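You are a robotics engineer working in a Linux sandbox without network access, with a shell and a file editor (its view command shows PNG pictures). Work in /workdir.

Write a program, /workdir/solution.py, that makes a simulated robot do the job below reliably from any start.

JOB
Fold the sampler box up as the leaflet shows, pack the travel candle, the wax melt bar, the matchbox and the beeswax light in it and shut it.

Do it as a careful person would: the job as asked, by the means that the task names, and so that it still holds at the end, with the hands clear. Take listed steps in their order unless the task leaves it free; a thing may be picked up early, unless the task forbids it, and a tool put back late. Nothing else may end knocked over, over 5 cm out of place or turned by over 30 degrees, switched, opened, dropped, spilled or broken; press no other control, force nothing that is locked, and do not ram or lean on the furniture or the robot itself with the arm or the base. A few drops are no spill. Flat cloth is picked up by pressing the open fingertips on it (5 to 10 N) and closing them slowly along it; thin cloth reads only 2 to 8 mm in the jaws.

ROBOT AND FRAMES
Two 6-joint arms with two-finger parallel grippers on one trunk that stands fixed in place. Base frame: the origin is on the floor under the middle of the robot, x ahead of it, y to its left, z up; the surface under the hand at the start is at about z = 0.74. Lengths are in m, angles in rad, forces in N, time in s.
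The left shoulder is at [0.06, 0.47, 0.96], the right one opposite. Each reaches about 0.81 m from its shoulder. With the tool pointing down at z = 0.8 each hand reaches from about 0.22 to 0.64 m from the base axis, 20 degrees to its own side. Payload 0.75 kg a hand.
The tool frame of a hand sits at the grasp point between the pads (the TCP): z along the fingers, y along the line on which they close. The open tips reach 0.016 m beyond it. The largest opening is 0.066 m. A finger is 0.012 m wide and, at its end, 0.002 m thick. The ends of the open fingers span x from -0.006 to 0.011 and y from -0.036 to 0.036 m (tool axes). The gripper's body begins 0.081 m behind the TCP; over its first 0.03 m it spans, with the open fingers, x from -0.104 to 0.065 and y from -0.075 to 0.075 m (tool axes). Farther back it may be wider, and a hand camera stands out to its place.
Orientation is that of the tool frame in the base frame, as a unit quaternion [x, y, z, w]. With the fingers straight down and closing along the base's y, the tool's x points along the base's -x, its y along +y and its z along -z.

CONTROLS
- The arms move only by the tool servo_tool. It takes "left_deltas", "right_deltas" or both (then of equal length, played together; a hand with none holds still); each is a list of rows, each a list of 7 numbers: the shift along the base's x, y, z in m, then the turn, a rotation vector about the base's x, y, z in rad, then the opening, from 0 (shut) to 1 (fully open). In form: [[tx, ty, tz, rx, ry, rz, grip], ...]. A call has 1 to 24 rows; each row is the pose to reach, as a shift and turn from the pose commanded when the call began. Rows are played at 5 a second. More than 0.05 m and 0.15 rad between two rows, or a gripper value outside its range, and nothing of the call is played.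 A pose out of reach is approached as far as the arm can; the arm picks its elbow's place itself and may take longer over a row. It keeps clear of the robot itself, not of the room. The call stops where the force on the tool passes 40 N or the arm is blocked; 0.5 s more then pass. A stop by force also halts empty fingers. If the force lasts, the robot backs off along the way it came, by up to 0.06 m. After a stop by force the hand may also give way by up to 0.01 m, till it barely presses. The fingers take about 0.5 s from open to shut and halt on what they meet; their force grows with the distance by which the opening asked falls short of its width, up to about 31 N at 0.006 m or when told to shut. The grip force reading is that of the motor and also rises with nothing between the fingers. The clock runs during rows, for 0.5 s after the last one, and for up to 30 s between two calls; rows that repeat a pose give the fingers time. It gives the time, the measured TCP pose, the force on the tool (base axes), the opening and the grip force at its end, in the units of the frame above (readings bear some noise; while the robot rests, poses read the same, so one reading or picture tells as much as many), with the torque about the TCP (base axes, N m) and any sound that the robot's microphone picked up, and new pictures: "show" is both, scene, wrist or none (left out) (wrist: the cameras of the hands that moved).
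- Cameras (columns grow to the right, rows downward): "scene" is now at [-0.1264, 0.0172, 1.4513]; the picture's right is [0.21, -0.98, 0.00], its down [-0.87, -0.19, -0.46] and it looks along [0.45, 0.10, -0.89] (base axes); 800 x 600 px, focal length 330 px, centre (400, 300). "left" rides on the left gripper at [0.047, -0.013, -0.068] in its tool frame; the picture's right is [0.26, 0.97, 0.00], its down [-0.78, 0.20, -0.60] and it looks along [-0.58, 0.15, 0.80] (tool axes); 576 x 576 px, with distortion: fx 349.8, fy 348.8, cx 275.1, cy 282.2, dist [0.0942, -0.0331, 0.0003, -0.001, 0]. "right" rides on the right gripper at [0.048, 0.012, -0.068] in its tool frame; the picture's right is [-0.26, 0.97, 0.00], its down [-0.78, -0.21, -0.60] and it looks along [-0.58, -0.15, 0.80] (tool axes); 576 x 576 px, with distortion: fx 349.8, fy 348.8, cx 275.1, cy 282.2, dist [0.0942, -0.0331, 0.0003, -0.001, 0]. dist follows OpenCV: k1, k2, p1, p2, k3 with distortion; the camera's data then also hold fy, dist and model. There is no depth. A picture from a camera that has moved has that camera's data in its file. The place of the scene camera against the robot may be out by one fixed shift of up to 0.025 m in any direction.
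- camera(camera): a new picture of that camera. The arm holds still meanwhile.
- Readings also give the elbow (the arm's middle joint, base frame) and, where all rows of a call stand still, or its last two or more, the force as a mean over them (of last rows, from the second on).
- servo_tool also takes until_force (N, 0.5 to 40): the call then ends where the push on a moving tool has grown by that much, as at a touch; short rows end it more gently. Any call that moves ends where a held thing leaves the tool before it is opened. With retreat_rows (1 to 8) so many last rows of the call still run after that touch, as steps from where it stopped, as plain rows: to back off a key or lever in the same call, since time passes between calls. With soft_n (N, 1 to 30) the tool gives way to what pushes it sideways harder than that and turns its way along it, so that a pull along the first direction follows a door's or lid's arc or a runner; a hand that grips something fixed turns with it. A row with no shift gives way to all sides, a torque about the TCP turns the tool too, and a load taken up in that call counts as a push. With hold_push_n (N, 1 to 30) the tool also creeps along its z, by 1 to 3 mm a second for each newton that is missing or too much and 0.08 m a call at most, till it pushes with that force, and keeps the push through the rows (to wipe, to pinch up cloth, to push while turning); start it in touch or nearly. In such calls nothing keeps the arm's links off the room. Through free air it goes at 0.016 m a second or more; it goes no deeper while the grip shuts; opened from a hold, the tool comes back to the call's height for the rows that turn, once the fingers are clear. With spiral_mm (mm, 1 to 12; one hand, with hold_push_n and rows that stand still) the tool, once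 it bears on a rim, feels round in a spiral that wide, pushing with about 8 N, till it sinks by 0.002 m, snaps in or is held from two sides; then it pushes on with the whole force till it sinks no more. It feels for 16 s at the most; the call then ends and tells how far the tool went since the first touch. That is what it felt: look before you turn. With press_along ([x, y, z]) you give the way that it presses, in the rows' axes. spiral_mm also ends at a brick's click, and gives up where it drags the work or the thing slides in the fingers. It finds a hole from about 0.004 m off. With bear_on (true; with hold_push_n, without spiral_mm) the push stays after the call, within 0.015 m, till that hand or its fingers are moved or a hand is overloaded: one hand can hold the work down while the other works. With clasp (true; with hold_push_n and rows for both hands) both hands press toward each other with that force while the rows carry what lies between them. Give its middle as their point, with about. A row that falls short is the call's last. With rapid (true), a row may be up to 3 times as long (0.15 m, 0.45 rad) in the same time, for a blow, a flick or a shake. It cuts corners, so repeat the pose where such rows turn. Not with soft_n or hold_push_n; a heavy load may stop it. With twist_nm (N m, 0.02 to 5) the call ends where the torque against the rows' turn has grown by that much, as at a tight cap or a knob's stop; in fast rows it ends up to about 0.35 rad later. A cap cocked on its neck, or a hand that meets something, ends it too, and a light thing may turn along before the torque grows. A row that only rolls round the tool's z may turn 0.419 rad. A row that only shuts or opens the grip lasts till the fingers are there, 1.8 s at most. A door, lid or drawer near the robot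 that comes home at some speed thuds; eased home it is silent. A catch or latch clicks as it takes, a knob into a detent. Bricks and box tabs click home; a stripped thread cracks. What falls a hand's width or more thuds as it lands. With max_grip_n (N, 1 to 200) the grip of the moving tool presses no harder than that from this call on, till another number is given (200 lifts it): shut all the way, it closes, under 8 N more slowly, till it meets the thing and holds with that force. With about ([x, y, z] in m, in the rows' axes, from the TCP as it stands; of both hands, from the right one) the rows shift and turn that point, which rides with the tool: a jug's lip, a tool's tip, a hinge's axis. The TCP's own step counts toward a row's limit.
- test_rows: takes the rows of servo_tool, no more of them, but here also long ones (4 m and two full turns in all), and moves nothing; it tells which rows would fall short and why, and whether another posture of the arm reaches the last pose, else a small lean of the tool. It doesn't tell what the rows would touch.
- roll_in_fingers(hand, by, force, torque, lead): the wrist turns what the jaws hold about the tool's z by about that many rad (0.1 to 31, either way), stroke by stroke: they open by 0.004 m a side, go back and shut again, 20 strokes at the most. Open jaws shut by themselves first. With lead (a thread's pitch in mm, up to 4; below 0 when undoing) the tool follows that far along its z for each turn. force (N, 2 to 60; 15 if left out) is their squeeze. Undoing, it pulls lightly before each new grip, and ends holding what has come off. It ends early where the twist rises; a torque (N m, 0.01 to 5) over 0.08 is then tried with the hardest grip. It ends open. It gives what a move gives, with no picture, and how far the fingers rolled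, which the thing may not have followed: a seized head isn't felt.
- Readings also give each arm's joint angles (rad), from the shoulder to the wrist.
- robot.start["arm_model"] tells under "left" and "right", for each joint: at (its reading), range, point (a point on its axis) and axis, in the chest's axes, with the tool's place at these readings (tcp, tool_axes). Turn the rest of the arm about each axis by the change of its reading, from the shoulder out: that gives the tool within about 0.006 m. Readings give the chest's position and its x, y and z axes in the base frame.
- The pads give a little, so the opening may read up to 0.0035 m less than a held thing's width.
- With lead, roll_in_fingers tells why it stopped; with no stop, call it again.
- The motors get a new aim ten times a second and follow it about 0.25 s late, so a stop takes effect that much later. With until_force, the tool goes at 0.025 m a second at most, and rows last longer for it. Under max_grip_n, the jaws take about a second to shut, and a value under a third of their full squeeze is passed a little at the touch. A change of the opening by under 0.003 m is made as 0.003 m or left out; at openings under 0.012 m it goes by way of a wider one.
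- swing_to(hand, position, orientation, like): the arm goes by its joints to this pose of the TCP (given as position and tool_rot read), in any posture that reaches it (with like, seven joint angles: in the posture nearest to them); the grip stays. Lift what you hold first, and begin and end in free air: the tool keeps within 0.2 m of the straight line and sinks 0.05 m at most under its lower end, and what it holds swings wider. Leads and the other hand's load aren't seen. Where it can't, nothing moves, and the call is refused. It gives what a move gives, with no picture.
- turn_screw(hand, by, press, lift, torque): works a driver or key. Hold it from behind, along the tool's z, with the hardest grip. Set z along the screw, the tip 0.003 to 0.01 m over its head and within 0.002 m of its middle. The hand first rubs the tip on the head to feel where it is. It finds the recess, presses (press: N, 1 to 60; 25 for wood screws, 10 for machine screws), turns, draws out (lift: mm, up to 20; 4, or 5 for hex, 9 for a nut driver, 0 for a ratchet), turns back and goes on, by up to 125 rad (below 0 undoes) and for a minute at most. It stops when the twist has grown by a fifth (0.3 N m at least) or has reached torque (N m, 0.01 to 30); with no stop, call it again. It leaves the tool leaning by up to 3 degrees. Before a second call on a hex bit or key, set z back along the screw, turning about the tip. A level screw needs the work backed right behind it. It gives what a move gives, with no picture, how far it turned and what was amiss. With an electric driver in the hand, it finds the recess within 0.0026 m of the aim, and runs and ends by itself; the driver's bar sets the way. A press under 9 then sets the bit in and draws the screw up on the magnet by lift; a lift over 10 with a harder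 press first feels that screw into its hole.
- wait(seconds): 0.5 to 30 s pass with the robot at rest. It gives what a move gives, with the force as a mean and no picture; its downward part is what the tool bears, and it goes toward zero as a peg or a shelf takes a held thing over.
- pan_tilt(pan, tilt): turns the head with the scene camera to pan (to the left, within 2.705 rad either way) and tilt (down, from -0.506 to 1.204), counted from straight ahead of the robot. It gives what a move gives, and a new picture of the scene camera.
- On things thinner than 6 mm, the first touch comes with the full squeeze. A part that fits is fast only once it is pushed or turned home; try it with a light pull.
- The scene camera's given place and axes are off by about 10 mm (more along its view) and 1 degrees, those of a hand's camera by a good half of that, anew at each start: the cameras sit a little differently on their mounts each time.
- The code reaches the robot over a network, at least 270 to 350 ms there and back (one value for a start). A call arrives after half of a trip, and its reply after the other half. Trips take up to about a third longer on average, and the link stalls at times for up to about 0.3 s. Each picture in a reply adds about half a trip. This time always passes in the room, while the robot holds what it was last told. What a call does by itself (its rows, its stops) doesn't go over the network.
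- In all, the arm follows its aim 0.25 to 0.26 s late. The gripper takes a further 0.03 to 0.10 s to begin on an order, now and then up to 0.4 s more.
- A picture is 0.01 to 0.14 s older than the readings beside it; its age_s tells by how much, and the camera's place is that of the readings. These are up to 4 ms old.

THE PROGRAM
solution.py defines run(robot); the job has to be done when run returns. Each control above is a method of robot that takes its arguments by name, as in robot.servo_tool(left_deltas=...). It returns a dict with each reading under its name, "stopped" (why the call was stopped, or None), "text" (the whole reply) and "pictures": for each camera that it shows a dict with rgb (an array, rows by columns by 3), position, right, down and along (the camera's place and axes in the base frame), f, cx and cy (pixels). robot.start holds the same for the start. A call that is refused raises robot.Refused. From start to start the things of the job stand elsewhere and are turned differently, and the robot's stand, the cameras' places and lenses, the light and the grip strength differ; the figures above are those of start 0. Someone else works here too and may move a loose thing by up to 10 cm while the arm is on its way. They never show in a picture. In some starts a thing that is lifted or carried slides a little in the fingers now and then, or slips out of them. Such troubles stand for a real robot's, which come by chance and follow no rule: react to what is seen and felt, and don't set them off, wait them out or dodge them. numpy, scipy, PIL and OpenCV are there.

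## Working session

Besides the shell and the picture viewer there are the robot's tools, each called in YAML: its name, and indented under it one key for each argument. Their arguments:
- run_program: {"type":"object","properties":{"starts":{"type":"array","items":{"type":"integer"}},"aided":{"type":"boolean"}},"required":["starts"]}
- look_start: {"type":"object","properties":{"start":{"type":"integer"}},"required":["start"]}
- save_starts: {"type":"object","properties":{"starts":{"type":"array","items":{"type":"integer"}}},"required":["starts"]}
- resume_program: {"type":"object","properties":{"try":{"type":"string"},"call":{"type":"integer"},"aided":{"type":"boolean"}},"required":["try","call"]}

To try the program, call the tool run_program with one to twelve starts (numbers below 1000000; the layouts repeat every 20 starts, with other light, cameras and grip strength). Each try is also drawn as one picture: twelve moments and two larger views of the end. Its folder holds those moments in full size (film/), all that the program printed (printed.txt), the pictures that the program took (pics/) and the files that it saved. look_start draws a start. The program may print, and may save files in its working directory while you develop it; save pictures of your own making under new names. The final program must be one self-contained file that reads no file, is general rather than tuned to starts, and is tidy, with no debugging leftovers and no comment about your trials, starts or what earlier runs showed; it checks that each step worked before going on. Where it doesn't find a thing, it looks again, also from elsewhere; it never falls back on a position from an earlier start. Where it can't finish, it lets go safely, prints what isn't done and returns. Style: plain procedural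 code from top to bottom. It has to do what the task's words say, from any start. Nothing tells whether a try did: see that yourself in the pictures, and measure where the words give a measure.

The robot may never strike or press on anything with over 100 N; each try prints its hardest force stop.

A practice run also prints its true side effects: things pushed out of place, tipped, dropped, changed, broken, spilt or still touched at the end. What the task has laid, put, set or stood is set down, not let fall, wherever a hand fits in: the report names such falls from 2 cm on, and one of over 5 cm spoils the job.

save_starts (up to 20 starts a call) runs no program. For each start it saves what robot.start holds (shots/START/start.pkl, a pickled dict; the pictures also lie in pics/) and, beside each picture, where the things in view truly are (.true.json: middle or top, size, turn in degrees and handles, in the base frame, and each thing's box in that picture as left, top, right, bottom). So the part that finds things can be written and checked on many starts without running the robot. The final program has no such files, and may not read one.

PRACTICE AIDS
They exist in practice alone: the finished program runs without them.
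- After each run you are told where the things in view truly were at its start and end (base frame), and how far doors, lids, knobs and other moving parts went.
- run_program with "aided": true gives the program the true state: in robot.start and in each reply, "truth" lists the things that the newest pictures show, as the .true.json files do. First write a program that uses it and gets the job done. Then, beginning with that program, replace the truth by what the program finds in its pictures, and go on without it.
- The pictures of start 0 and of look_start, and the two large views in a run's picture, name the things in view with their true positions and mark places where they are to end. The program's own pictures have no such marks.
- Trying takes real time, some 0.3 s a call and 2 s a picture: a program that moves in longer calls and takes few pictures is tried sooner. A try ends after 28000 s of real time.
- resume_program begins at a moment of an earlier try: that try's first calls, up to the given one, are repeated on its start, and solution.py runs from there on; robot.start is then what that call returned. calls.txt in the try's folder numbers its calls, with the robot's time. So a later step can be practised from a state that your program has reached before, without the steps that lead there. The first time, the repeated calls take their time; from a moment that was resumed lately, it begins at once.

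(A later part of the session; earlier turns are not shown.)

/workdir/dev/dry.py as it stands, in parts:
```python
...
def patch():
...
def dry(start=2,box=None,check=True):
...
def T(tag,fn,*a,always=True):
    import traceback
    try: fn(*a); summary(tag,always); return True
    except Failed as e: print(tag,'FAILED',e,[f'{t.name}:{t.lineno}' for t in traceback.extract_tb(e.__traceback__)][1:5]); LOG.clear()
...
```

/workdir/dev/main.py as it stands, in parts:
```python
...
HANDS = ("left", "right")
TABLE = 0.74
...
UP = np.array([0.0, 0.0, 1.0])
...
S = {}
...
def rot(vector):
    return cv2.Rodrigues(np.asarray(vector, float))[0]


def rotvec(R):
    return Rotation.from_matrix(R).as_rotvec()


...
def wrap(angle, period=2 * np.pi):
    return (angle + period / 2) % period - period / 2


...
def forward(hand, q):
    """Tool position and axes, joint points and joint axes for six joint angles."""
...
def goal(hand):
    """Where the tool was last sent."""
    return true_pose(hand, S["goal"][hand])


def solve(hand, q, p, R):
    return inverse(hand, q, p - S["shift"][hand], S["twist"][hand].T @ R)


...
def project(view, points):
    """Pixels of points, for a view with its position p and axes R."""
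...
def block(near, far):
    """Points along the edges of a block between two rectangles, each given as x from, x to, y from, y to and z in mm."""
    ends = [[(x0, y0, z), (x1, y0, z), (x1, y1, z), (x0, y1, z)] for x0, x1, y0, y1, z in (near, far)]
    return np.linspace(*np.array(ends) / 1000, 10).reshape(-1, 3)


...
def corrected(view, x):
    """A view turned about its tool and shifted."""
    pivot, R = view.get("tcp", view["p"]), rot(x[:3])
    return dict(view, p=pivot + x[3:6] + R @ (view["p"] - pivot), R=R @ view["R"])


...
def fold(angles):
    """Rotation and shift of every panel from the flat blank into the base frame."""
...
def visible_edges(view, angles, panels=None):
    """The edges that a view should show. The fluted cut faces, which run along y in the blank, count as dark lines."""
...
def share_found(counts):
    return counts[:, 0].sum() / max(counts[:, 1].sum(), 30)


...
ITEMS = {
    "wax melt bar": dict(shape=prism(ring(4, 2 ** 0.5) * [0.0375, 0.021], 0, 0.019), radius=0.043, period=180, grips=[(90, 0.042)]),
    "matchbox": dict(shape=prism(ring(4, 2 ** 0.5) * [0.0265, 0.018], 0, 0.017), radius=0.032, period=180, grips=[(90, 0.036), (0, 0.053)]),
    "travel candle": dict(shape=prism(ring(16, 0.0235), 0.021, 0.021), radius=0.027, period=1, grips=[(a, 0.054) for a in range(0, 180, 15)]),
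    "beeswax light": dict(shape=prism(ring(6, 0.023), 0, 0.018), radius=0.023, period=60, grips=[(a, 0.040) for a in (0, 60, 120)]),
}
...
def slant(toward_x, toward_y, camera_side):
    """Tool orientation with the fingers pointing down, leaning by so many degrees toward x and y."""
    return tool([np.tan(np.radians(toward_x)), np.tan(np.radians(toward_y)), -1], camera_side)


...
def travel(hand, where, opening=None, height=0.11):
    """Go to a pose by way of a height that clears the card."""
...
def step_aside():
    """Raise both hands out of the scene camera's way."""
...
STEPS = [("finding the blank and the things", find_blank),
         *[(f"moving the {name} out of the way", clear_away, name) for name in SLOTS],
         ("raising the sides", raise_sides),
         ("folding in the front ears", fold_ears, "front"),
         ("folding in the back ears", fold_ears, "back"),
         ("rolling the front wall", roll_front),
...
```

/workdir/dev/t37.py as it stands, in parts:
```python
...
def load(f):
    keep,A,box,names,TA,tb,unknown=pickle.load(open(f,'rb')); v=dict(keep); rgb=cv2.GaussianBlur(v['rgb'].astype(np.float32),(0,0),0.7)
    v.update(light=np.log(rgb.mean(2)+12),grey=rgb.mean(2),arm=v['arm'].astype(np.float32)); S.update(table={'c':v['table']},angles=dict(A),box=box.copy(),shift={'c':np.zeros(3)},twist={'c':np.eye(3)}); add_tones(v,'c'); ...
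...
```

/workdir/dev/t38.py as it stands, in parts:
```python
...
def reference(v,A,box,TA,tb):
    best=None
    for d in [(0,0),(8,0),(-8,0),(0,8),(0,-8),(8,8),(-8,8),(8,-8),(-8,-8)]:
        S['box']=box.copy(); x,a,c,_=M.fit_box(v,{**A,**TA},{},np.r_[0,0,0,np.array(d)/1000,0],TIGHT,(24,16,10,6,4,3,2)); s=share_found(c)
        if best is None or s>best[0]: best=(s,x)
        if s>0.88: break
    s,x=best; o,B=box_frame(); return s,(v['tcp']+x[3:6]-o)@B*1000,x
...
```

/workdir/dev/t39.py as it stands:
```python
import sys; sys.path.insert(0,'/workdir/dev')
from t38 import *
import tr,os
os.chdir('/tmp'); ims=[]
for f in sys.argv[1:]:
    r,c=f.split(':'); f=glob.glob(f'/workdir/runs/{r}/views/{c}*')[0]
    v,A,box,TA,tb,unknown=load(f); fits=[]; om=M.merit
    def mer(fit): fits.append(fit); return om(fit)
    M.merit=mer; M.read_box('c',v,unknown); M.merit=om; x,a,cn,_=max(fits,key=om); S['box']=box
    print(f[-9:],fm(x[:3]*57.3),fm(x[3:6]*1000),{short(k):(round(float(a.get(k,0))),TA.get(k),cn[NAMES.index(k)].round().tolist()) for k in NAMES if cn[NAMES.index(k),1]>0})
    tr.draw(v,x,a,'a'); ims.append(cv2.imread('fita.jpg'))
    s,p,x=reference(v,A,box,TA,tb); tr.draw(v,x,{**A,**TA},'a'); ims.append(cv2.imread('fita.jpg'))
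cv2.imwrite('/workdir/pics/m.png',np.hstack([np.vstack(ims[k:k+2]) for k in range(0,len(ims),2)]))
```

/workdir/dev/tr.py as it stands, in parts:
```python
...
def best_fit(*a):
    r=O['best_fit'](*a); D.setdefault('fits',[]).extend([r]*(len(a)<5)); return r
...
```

```bash
cd /workdir/dev; cat t37.py | head -20; cat > t45.py <<'E'
"""collect, for each saved look, the linearised camera pose against the true box"""
import sys; sys.path.insert(0,'/workdir/dev')
from t38 import *
import os
def info(v,angles):
    e=visible_edges(v,angles); R,t=fold(angles); P=np.einsum('nij,nj->ni',R[e['panel']],e['flat'])+t[e['panel']]
    f=lambda x:(project(corrected(v,x),P)*e['normal']).sum(1)
    J=np.stack([(f(d)-f(0*d))/1e-4 for d in np.eye(6)*1e-4],1); w=np.where(e['crease'],0.2,1)
    return J.T@(J*w[:,None])
for run in sys.argv[1:]:
    d=f'/workdir/runs/{run}'; log=pickle.load(open(d+'/log.pkl','rb')); out=[]
    for f in sorted(glob.glob(d+'/views/*')):
        c=int(f[-9:-5]); hand={'l':'left','r':'right'}[f[-5]]
        v,A,box,TA,tb,unknown=load(f)
        if tb is None: continue
        st=pickle.load(open(d+f'/state_{c}.pkl','rb'))[1]
        row=[r for r in log if r[0]<=c and r[1]==hand][-1]
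        # move the view so that the true box stands where the believed one does
        S['box']=box.copy(); AA={**A,**TA}
        if c<12: x,_,cn,_=M.best_fit(v,AA,{},True); s=share_found(cn)
        else: s,p,x=reference(v,A,box,TA,tb)
        if s<0.8: continue
        v1=corrected(v,x); G=rot(wrap(tb[2]-box[2])*UP); o=np.r_[box[:2],0]; o1=np.r_[tb[:2],0]
        mp,mR=st['mount'][hand]; R=G@v1['R']@mR.T; p=o1+G@(v1['p']-o)-R@mp
        S['box']=tb.copy(); v2=dict(v1,p=p+R@mp,R=R@mR,tcp=p)
        out.append(dict(c=c,hand=hand,q=row[3],side=row[6],p=p,R=R,L=info(v2,AA),s=s,tb=tb,arm=st['arm'],A=AA))
    pickle.dump(out,open(f'/workdir/dev/cal_{run}.pkl','wb')); print(run,len(out))
E
(python t45.py 096_start18 096_start1 096_start7 093_start0 093_start1 & python t45.py 096_start4 096_start12 096_start9 093_start18; wait)
```

```text
import sys; sys.path.insert(0,'/workdir/dev')
import main as M,pickle,glob,time
from main import *
def load(f):
    keep,A,box,names,TA,tb,unknown=pickle.load(open(f,'rb')); v=dict(keep); rgb=cv2.GaussianBlur(v['rgb'].astype(np.float32),(0,0),0.7)
    v.update(light=np.log(rgb.mean(2)+12),grey=rgb.mean(2),arm=v['arm'].astype(np.float32)); S.update(table={'c':v['table']},angles=dict(A),box=box.copy(),shift={'c':np.zeros(3)},twist={'c':np.eye(3)}); add_tones(v,'c'); return v,A,box,TA,tb,unknown
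if __name__=='__main__':
  rng=np.random.default_rng(0)
  for f in sorted(glob.glob('/workdir/runs/092*/views/000[57]*')+glob.glob('/workdir/runs/086*/views/000[57]*')):
    v,A,box,TA,tb,_=load(f); S['box']=tb.copy(); R=(40,30,30,22,22,15,10,6,4,3,2)
    x,a,c=fit_box(v,{},(),np.zeros(6),LOOSE,R); s0=share_found(c); v0=corrected(v,x); v0['tcp']=v['tcp']+x[3:6]; out=[]
    t0=time.time()
    for k in range(12):
        e=np.r_[np.radians(7)*unit(rng.normal(size=3)),rng.normal(size=3)*[0.015,0.015,0.006]]; w=corrected(v0,e); w['tcp']=v0['tcp']+e[3:]
        S['box']=tb.copy(); s=share_found(fit_box(w,{},(),np.zeros(6),LOOSE,R)[2]); o=f'{s:.2f}'
        if s<0.8:
            S['box']=find_box(w,tb,0.12,16)[0]; o+=f'>{share_found(fit_box(w,{},(),np.zeros(6),LOOSE,R)[2]):.2f}'
        out.append(o)
    print(f[14:25],f[-9:-4],f'{s0:.2f}',np.degrees(x[:3]).round(1),(x[3:]*1000).round(),*out,f'{(time.time()-t0)/12:.1f}s')
096_start18 49
096_start1 22
096_start7 17
093_start0 22
093_start1 33
096_start4 47
096_start12 40
096_start9 14
093_start18 46
```

```bash
cd /workdir/dev; cat > t46.py <<'E'
import sys,glob,pickle; sys.path.insert(0,'/workdir/dev')
from main import *
np.set_printoptions(linewidth=200,suppress=True)
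def rows(data,hand,extra):
    out=[]
    for e in data:
        if e['hand']!=hand: continue
        S['arm']=e['arm']; p,R,pts,ax=forward(hand,e['q']); y=np.r_[rotvec(e['R']@R.T),e['p']-p]
        J=np.vstack([ax.T,np.cross(ax,p-pts).T])
        cols={'joint':J,'base':np.eye(6),'tool':np.block([[R,0*R],[0*R,R]]),'lash':J*e['side']}
        lever=0.4*(pts[1]+pts[2])+0.35*(pts[2]+pts[4])+0.45*(pts[4]+p)-2.4*pts[1]
        tau=np.array([0,ax[1]@np.cross(UP,lever),ax[2]@np.cross(UP,0.35*(pts[4]-pts[2])+0.45*(pts[4]+p-2*pts[2])),ax[3]@np.cross(UP,0.45*(p-pts[4])),ax[4]@np.cross(UP,0.45*(p-pts[4])),0])*9.81
        cols['sag']=J*tau; cols['gs']=J*np.tanh(tau/0.3)
        C=np.linalg.inv(e['L']/9+np.eye(6)*1e-3)+np.diag([0.004**2]*3+[0.001**2]*3)
        out.append((np.hstack([cols[k] for k in extra]),y,C,e))
    return out
PRI={'joint':[0.03]*6,'base':[0.04]*3+[0.01]*3,'tool':[0.04]*3+[0.005]*3,'lash':[0.01]*6,'sag':[0.005]*6,'gs':[0.01]*6}
def fit(R_,extra):
    pr=np.concatenate([PRI[k] for k in extra]); w=np.ones(len(R_))
    for _ in range(5):
        H=np.diag(1/pr**2); g=0
        for (A,y,C,e),k in zip(R_,w): W=k*np.linalg.inv(C); H=H+A.T@W@A; g=g+A.T@W@y
        x=np.linalg.solve(H,g); chi=np.array([(y-A@x)@np.linalg.solve(C,y-A@x) for A,y,C,e in R_]); w=1/(1+chi/15)
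    return x,np.array([y-A@x for A,y,C,e in R_]),chi
if __name__=='__main__':
  for f in sorted(glob.glob('cal_*.pkl')):
    data=pickle.load(open(f,'rb'))
    for hand in HANDS:
        s=f'{f[4:-4]:12}{hand[0]} n={len(rows(data,hand,["base"])):2}'
        for extra in (['base'],['joint'],['tool'],['joint','tool'],['joint','lash'],['joint','sag'],['joint','tool','lash','sag']):
            x,r,chi=fit(rows(data,hand,extra),extra); s+=f" | {np.median(chi):4.1f} {np.sqrt((r[:,3:]**2).sum(1).mean())*1000:4.1f}"
            if extra==['joint']: xj=x
        print(s,np.degrees(xj).round(1))
E
python t46.py
```

```text
093_start0  l n=14 |  5.6  2.1 |  2.5  1.5 |  4.0  2.0 |  1.5  1.0 |  1.6  1.5 |  2.2  1.5 |  1.1  1.0 [ 0.3 -0.1  0.1 -1.3  0.  -2.5]
093_start0  r n= 8 | 16.1  3.3 |  2.8  2.0 | 62.3  5.0 |  1.5  1.1 |  2.5  2.0 |  2.8  2.1 |  1.0  1.2 [ 1.8 -0.3  0.6 -4.  -1.9 -2.3]
093_start1  l n=15 | 12.1  2.9 |  3.0  1.9 | 12.6  6.3 |  2.8  2.0 |  2.8  1.8 |  2.8  1.8 |  2.3  1.7 [ 1.5 -0.7  1.3 -1.6 -2.9 -0.5]
093_start1  r n=18 | 14.5  2.8 |  6.0  1.9 | 21.5  3.1 |  3.8  1.3 |  5.4  1.7 |  4.3  1.7 |  2.6  1.1 [-1.4 -0.7  1.   3.6 -0.7 -2. ]
093_start18 l n=29 | 10.0  7.0 |  8.3  3.0 | 10.6 13.9 |  4.3  2.0 |  7.4  2.8 |  8.2  2.9 |  4.1  1.8 [-2.4  0.3 -0.9  3.6  3.4 -0.6]
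093_start18 r n=17 | 35.9  7.7 |  5.1  2.4 | 82.2  6.7 |  3.2  2.3 |  3.9  2.1 |  4.6  2.2 |  1.9  1.9 [-2.  -1.6  2.2  6.4 -2.6  0. ]
096_start1  l n= 8 | 10.1  2.9 |  2.7  1.8 | 11.9  7.8 |  2.2  1.7 |  1.9  1.5 |  2.6  1.7 |  1.3  1.3 [ 1.5 -0.7  1.1 -1.7 -2.6 -0.9]
096_start1  r n=14 |  8.4  2.3 |  3.9  1.8 | 15.8  2.6 |  1.3  1.2 |  4.3  1.7 |  2.5  1.6 |  1.4  1.0 [-1.4 -0.8  1.2  3.7 -0.9 -1.9]
096_start12 l n=20 |  8.2  2.5 |  2.0  1.7 | 13.0  3.0 |  1.7  1.6 |  2.1  1.7 |  2.0  1.6 |  1.7  1.6 [ 0.5  0.4 -0.3 -2.3  0.4 -1.7]
096_start12 r n=20 |  2.6  1.5 |  4.1  1.6 |  4.8  2.5 |  3.1  1.4 |  4.2  1.6 |  3.6  1.6 |  2.4  1.3 [-0.3 -0.4  0.7 -0.2 -0.4  1.7]
096_start18 l n=29 | 103.3  6.4 |  8.5  3.3 | 117.1 13.2 |  3.8  2.3 |  8.7  3.0 |  9.3  3.1 |  3.1  2.2 [-2.4  0.6 -1.3  3.6  3.5 -0.4]
096_start18 r n=20 | 43.8  7.0 |  7.2  3.0 | 91.2  6.1 |  4.1  2.9 |  6.4  2.8 |  6.3  2.7 |  2.6  2.4 [-2.1 -1.7  2.3  6.6 -2.6 -0.1]
096_start4  l n=26 | 32.3  4.9 |  6.6  2.9 | 43.8  5.3 |  4.4  2.8 |  6.3  2.8 |  6.1  2.8 |  4.1  2.7 [ 1.7 -0.4  0.8 -4.3 -1.7  2. ]
096_start4  r n=21 |  9.4  4.0 |  4.6  1.9 | 26.6  3.6 |  3.9  2.1 |  3.9  1.8 |  4.7  1.8 |  3.3  1.8 [-0.9 -1.3  1.7  3.8 -2.1 -0.5]
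096_start7  l n=11 |  8.6  1.9 |  2.3  0.9 | 10.1  1.8 |  2.1  0.9 |  1.5  0.8 |  2.3  0.9 |  1.1  0.7 [ 0.9  0.1 -0.1 -3.   0.1 -2.2]
096_start7  r n= 6 |  7.0  1.8 |  2.8  3.4 | 22.4  4.5 |  2.1  3.8 |  1.6  2.8 |  2.5  3.3 |  0.8  3.4 [-0.5 -1.8  2.7  3.1 -3.9 -4.9]
096_start9  l n= 9 |  5.8  1.4 |  2.8  1.3 |  4.4  1.2 |  1.2  1.0 |  1.7  1.3 |  2.5  1.2 |  1.2  0.9 [ 0.3  0.2 -0.2 -2.1  0.6  2.5]
096_start9  r n= 5 |  4.8  3.1 |  4.4  1.8 | 27.3  4.7 |  0.8  1.4 |  1.8  1.6 |  4.1  1.8 |  0.7  2.2 [-1.4 -0.6  0.7  3.7 -0.5 -0.2]
```

```bash
cd /workdir/dev; cat > t47.py <<'E'
from t46 import *
for extra in (['joint','tool'],['joint','tool','lash','sag']):
  print(extra)
  for f in sorted(glob.glob('cal_096*.pkl'))[:4]+['cal_093_start0.pkl']:
    data=pickle.load(open(f,'rb'))
    for hand in HANDS:
        R_=rows(data,hand,extra); x,r,chi=fit(R_,extra)
        s=f'{f[4:-4]:12}{hand[0]}'+str(np.degrees(x[:6]).round(1))+' T'+str(np.degrees(x[6:9]).round(1))+str((x[9:12]*1000).round(1)) if len(x)==12 else f'{f[4:-4]:12}{hand[0]} lash {(x[12:18]*1000).round()} sag {(x[18:]*1000).round(1)}'
        print(s)
data=pickle.load(open('cal_096_start18.pkl','rb')); R_=rows(data,'left',['joint','tool']); x,r,chi=fit(R_,['joint','tool'])
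for (A,y,C,e),rr,c in zip(R_,r,chi): print(e['c'],np.degrees(e['q']).round().astype(int),(y[3:]*1000).round(),'res',np.degrees(rr[:3]).round(1),(rr[3:]*1000).round(),round(c))
E
python t47.py; python - <<'E'
import pickle,numpy as np
s=pickle.load(open('/workdir/shots/2/start.pkl','rb'))['arm_model']['left']
print(np.round(s['point'],3),np.round(s['axis'],2),s['range'][2])
E
```

```text
['joint', 'tool']
096_start1  l[ 1.5 -0.2  0.9 -1.6 -2.7 -0.3] T[-0.1 -0.1  0.6][ 0.9  0.6 -2.7]
096_start1  r[-1.2 -0.5  0.3  3.   0.  -0.5] T[ 0.3 -0.7 -0.8][1.6 0.8 0.9]
096_start12 l[ 0.5  0.4 -0.2 -2.2  0.1 -0.6] T[0.1 0.2 1.1][-0.1  0.2 -1.1]
096_start12 r[-0.2 -0.   0.3 -0.2 -0.1  0.6] T[ 0.4 -0.2  1.1][ 0.4 -0.4 -1.2]
096_start18 l[-2.2  0.2 -1.   3.5  3.6 -0.1] T[-0.1 -0.1  0.1][-0.2  2.5  2.4]
096_start18 r[-2.1 -1.1  1.6  6.8 -1.9 -0.1] T[ 0.7 -0.4 -0.2][ 0.6  0.7 -1.1]
096_start4  l[ 1.7 -0.   0.5 -4.1 -1.7  0.7] T[-0.1  0.2 -1.2][ 0.8 -1.  -1.9]
096_start4  r[-0.8 -0.9  1.1  3.7 -1.7 -0.1] T[ 0.1 -0.3 -0.2][ 1.4  0.3 -0.5]
093_start0  l[ 0.5  0.   0.  -1.3 -0.1 -0.8] T[ 0.  -0.1  1.5][ 1.5  0.6 -0.9]
093_start0  r[ 1.7 -0.2 -0.1 -3.9 -1.1 -0.9] T[ 0.4 -0.  -1.5][0.9 1.6 2.2]
['joint', 'tool', 'lash', 'sag']
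096_start1  l lash [ 3. -1.  1.  3.  3.  3.] sag [0.  0.7 0.9 0.9 0.  0. ]
096_start1  r lash [ 0.  1.  0.  1. -1.  0.] sag [0.  0.9 1.8 1.3 0.4 0. ]
096_start12 l lash [ 0.  0.  1.  0. -0.  1.] sag [ 0.   0.5 -3.2 -1.1 -1.5  0. ]
096_start12 r lash [-0.  0.  1. -0.  1.  1.] sag [ 0.  -1.5 -1.5 -1.7  1.2  0. ]
096_start18 l lash [-1.  1.  1.  2.  1.  0.] sag [ 0.  -0.9 -4.7  1.8  2.4  0. ]
096_start18 r lash [ 1.  1.  2. -1.  2.  1.] sag [ 0.   1.   4.7  2.8 -1.1  0. ]
096_start4  l lash [1. 0. 2. 1. 2. 1.] sag [ 0.  -1.1  2.   2.7  0.1  0. ]
096_start4  r lash [ 1.  1.  1.  0. -0.  1.] sag [ 0.   0.5  2.8  0.7 -1.6  0. ]
093_start0  l lash [-0.  0.  0.  1.  0. -1.] sag [ 0.  -0.2 -0.2 -1.5 -0.   0. ]
093_start0  r lash [ 3. -1. -1. -0. -1.  3.] sag [ 0.   0.3  0.3  0.3 -0.1  0. ]
5 [ 42   8 111   0  61 -53] [2. 9. 0.] res [ 0.  -0.1 -0.6] [ 3.  3. -1.] 18
23 [ 47  20 106   7  46 -57] [ 5. 10.  0.] res [ 0.   0.  -0.4] [1. 3. 0.] 10
29 [ 48  19 108   6  45 -53] [ 5. 10. -0.] res [-0.1 -0.  -0.3] [ 1.  3. -0.] 8
37 [ 36  23 102   8  47 -64] [ 3.  9. -0.] res [-0.   0.2 -0.2] [ 0.  1. -1.] 2
46 [ 26  42  72  26  64 -79] [5. 5. 6.] res [ 0.1  0.2 -0.2] [ 1. -2.  1.] 6
53 [ 26  43  71  25  63 -76] [4. 6. 5.] res [0.1 0.1 0.3] [ 0. -1.  0.] 4
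63 [ 27  45  68  25  64 -76] [4. 6. 6.] res [0.3 0.1 0.1] [ 0. -1.  1.] 3
70 [36 37 85 35 43 99] [6. 4. 4.] res [ 0.4  0.5 -0.2] [ 4. -2. -0.] 17
96 [ 35  25  98   6  49 -60] [2. 8. 1.] res [-0.1  0.1  0.3] [-1. -0.  0.] 3
102 [ 35  25  98   6  49 -59] [1. 8. 0.] res [-0.3  0.2  0.3] [-2. -1. -0.] 8
110 [ 36  23 100   7  48 -63] [2. 9. 0.] res [-0.1  0.2  0.3] [-1.  1. -0.] 3
114 [34 37 86 37 44 95] [7. 6. 5.] res [0.6 0.5 0.4] [4. 0. 0.] 21
147 [ 24  42  73  26  63 -80] [6. 5. 6.] res [-0.   0.3 -0.3] [ 2. -2.  0.] 10
158 [ 25  44  70  25  63 -77] [3. 7. 5.] res [0.2 0.3 0.4] [-0. -0. -0.] 4
174 [ 39  21 100  -5  57 -50] [ 2. 10. -2.] res [-0.1  0.   0. ] [ 1. -0. -2.] 3
184 [ 38  23  95  -4  60 -54] [1. 9. 0.] res [-0.1  0.   0.4] [ 0. -1.  0.] 3
193 [ 38  23  96  -4  59 -53] [2. 9. 0.] res [-0.  -0.1  0.1] [ 1. -1.  0.] 2
204 [ 38  22  97  -4  59 -53] [1. 9. 0.] res [-0.1 -0.2  0. ] [-0. -1.  0.] 1
222 [ 38  27  97  20  44 -70] [6. 7. 0.] res [ 0.2  0.3 -0.6] [ 1.  1. -1.] 11
263 [ 63  21 104 -23  49  74] [ 7. 20. -5.] res [-1.3  0.4 -0.4] [ 1.  3. -3.] 21
273 [ 62  22 100 -21  49  70] [ 8. 19. -7.] res [-1.2  0.3 -0.4] [ 1.  2. -4.] 30
292 [ 62  21 103 -21  49  73] [ 7. 17. -1.] res [-0.3  0.3 -0.5] [1. 0. 2.] 5
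301 [ 62  23 100 -20  48  71] [ 8. 17. -2.] res [ 0.4 -0.  -0.5] [ 1. -0.  1.] 7
312 [ 62  23 101 -19  47  70] [ 7. 16. -2.] res [ 0.3 -0.  -0.1] [-0.  0.  1.] 1
333 [ 62  22 101 -20  48  70] [ 6. 16. -2.] res [ 0.3  0.2 -0. ] [-1. -0.  1.] 2
354 [ 61  23 100 -20  48  69] [ 6. 17. -2.] res [0.4 0.  0. ] [-1.  0.  1.] 2
374 [ 61  22 101 -19  48  69] [ 6. 16. -2.] res [ 0.4 -0.   0. ] [-1.  0.  1.] 2
395 [ 61  22 101 -20  47  70] [ 6. 15. -2.] res [0.3 0.1 0.1] [-1. -1.  1.] 2
416 [ 62  23 100 -19  48  70] [ 7. 16. -2.] res [0.3 0.1 0.2] [-0. -1.  1.] 2
[[ 0.06   0.47  -0.048]
 [ 0.06   0.47   0.   ]
 [ 0.06   0.47   0.   ]
 [ 0.192  0.273  0.193]
 [ 0.3    0.112  0.242]
 [ 0.355  0.032  0.267]
 [ 0.354  0.033  0.162]] [[ 0.    0.   -1.  ]
 [ 0.83  0.56  0.  ]
 [ 0.    0.    0.  ]
 [ 0.83  0.56  0.  ]
 [-0.54  0.8  -0.25]
 [ 0.83  0.56 -0.  ]
 [ 0.01 -0.01  1.  ]] [0.0, 0.0]
```

```bash
cd /workdir/dev; cat > t48.py <<'E'
import sys; sys.path.insert(0,'/workdir/dev')
from dry import *
np.set_printoptions(linewidth=200,suppress=True)
patch(); W={h:[] for h in HANDS}; old=M.drive
def dr(paths,touch=False,**o):
    old(paths,touch,**o)
    for h in paths:
        if goal(h)[0][2]<TABLE+0.09: W[h].append(S['goal'][h])
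M.drive=dr
for st in (2,1):
    dry(st,check=False)
    for name,fn,*a in M.STEPS[5:]:
        if not (a and a[0] in ITEMS): fn(*a)
def Jof(h,q):
    p,R,pts,ax=forward(h,q); return np.vstack([ax.T,np.cross(ax,p-pts).T]),p
Wl=np.array([Jof('left',q)[0][3:] for q in W['left']]); print(len(Wl))
PR=np.array([0.03,0.015,0.025,0.06,0.04,0.03]); SG=np.r_[[0.007]*3,[0.0015]*3]
def cost(qs):
    H=np.zeros((9,9)); H[:6,:6]=np.diag(1/PR**2); H[6:,6:]=np.eye(3)*1e-2
    def Bm(p): B=np.zeros((6,3)); B[3,0]=B[4,1]=B[2,2]=1; B[3:,2]=np.cross(UP,p-[0.45,0,0]); return -B
    for q in qs:
        J,p=Jof('left',q); A=np.hstack([J,Bm(p)])/SG[:,None]; H+=A.T@A
    C=np.linalg.inv(H)[:6,:6]; D=Wl-Wl.mean(0); v=np.einsum('nij,jk,nik->n',D,C,D)
    return np.sqrt(v.mean())*1000,np.sqrt(v.max())*1000
P={'A':((.42,.22,.145),(0,0),Y),'B':((.38,.10,.14),(0,0),-X),'C':((.43,.12,.12),(0,-45),-X),'D':((.44,.02,.13),(0,-30),-Y),'E':((.48,.20,.12),(0,-25),Y),
   'F':((.42,.08,.13),(0,20),-X),'G':((.36,.0,.13),(0,0),-X),'H':((.36,.2,.13),(25,0),-X),'I':((.46,.16,.13),(-25,0),Y),'J':((.40,.10,.13),(0,25),-Y),'K':((.34,.06,.13),(25,15),-X),'L':((.5,.2,.13),(-15,-35),-X)}
Q={}
for k,(p,s,c) in P.items():
    step_aside()
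    try: travel('left',(np.array(p)+TABLE*UP,slant(*s,c)),1); Q[k]=S['goal']['left']; print(k,np.degrees(Q[k]).round())
    except Failed as e: print(k,e)
from itertools import combinations
print('A',cost([Q['A']]))
for n in (2,3,4):
    r=sorted((cost([Q['A']]+[Q[k] for k in c]),c) for c in combinations([k for k in Q if k!='A'],n))
    print([(''.join(c),np.round(v,1).tolist()) for v,c in r[:6]])
E
python t48.py
```

```text
249
A [ 35.  22.  94.  -0.  64. -55.]
B [49. 32. 79.  0. 69. 49.]
C [ 29.  29. 102.  63.  44. -17.]
D [ 43.  40.  72.  29.  50. 118.]
E [ 24.  30.  91.  29.  53. -83.]
F [ 52.  57.  37. -12. 102.  51.]
G [57. 48. 52.  0. 80. 57.]
H [ 51.  11. 119. -32.  38.  75.]
I [ 33.  54.  44.  14. 103. -57.]
J [ 53.  52.  48. -15. 100. 143.]
K [ 67.  36.  78. -30.  72.  74.]
L [18. 39. 76. 39. 72. -1.]
A (np.float64(3.362001827331708), np.float64(8.051412297983719))
[('CF', [3.2, 7.3]), ('FH', [3.2, 7.4]), ('CJ', [3.2, 7.3]), ('CK', [3.2, 7.4]), ('HI', [3.2, 7.4]), ('CI', [3.2, 7.4])]
[('CFH', [3.1, 7.3]), ('CFK', [3.1, 7.3]), ('CIK', [3.1, 7.3]), ('FHL', [3.1, 7.3]), ('CHJ', [3.1, 7.3]), ('CFI', [3.1, 7.3])]
[('CFHI', [3.1, 7.2]), ('CFHJ', [3.1, 7.2]), ('CHIJ', [3.1, 7.2]), ('CFHL', [3.1, 7.2]), ('CFHK', [3.1, 7.2]), ('CFIK', [3.1, 7.2])]
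```

```bash
cd /workdir/dev; python - <<'E'
s=open('t48.py').read()
s=s.replace("Wl=np.array([Jof('left',q)[0][3:] for q in W['left']])","def Bm(p): B=np.zeros((6,3)); B[3,0]=B[4,1]=B[2,2]=1; B[3:,2]=np.cross(UP,p-[0.45,0,0]); return -B\nWl=np.array([np.hstack([J,Bm(p)])[3:] for J,p in (Jof('left',q) for q in W['left'])])")
s=s.replace("C=np.linalg.inv(H)[:6,:6]; D=Wl-Wl.mean(0)","C=np.linalg.inv(H); D=Wl")
open('t48.py','w').write(s)
E
python t48.py | tail -4
```

```text
A (np.float64(6.574377807092893), np.float64(10.898954567672876))
[('CG', [1.9, 2.9]), ('DK', [1.9, 3.0]), ('CK', [1.9, 2.5]), ('KL', [2.0, 2.9]), ('CF', [2.0, 2.8]), ('CJ', [2.0, 2.9])]
[('CFK', [1.6, 2.3]), ('CGK', [1.6, 2.3]), ('CDK', [1.6, 2.3]), ('CFG', [1.7, 2.5]), ('CIK', [1.7, 2.2]), ('CJK', [1.7, 2.3])]
[('CDFK', [1.4, 2.1]), ('CGKL', [1.5, 2.1]), ('CGIK', [1.5, 2.1]), ('CDJK', [1.5, 2.1]), ('CDIK', [1.5, 2.1]), ('CFGK', [1.5, 2.1])]
```

```bash
cd /workdir/dev; cat > t47.py <<'E'
from t46 import *
for f in sorted(glob.glob('cal_096*.pkl'))+['cal_093_start0.pkl']:
    data=pickle.load(open(f,'rb'))
    for hand in HANDS:
        x,r,chi=fit(rows(data,hand,['joint']),['joint']); a=S['arm'][hand]; print(((forward(hand,a['at']+x)[0]-a['tcp'])*1000).round(),end=' ')
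E
python t47.py; echo; python t39.py 096_start4:0319 096_start12:0325 096_start12:0327
```

```text
[-4. -8.  0.] [-4.  2. -1.] [ 3.  2. -1.] [-0. -3. -1.] [ 2. 11.  2.] [-7.  7. -0.] [ 2. -2. -0.] [-5.  4.  1.] [3. 2. 0.] [-5.  5. -1.] [ 4.  3. -0.] [-2.  1.  1.] [1. 2. 0.] [ 4.  1. -1.] 
0319l.pkl (-0.4 -0.1 1.5) (-1.4 5.1 3.7) {'bottom': (0, None, [2.0, 2.0]), 'front': (39, 51.1, [3.0, 12.0]), 'top': (74, 48.0, [19.0, 21.0]), 'inner': (7, 27.9, [62.0, 78.0]), 'side+': (88, 90.5, [4.0, 5.0]), 'fear+': (88, 87.7, [6.0, 23.0]), 'side-': (92, 90.7, [14.0, 17.0])}
0325r.pkl (-0.2 -0.5 -2.7) (-10.5 10.5 5.9) {'bottom': (0, None, [37.0, 50.0]), 'side+': (82, 84.8, [10.0, 24.0]), 'fear+': (86, 87.5, [23.0, 31.0]), 'side-': (83, 85.3, [6.0, 28.0]), 'fear-': (86, 83.9, [33.0, 53.0])}
0327r.pkl (-0.3 -0.2 1.0) (4.3 0.1 1.3) {'bottom': (0, None, [45.0, 59.0]), 'side+': (81, 84.7, [10.0, 22.0]), 'fear+': (87, 87.5, [23.0, 31.0]), 'side-': (83, 85.3, [13.0, 26.0]), 'fear-': (83, 83.9, [0.0, 20.0])}
```

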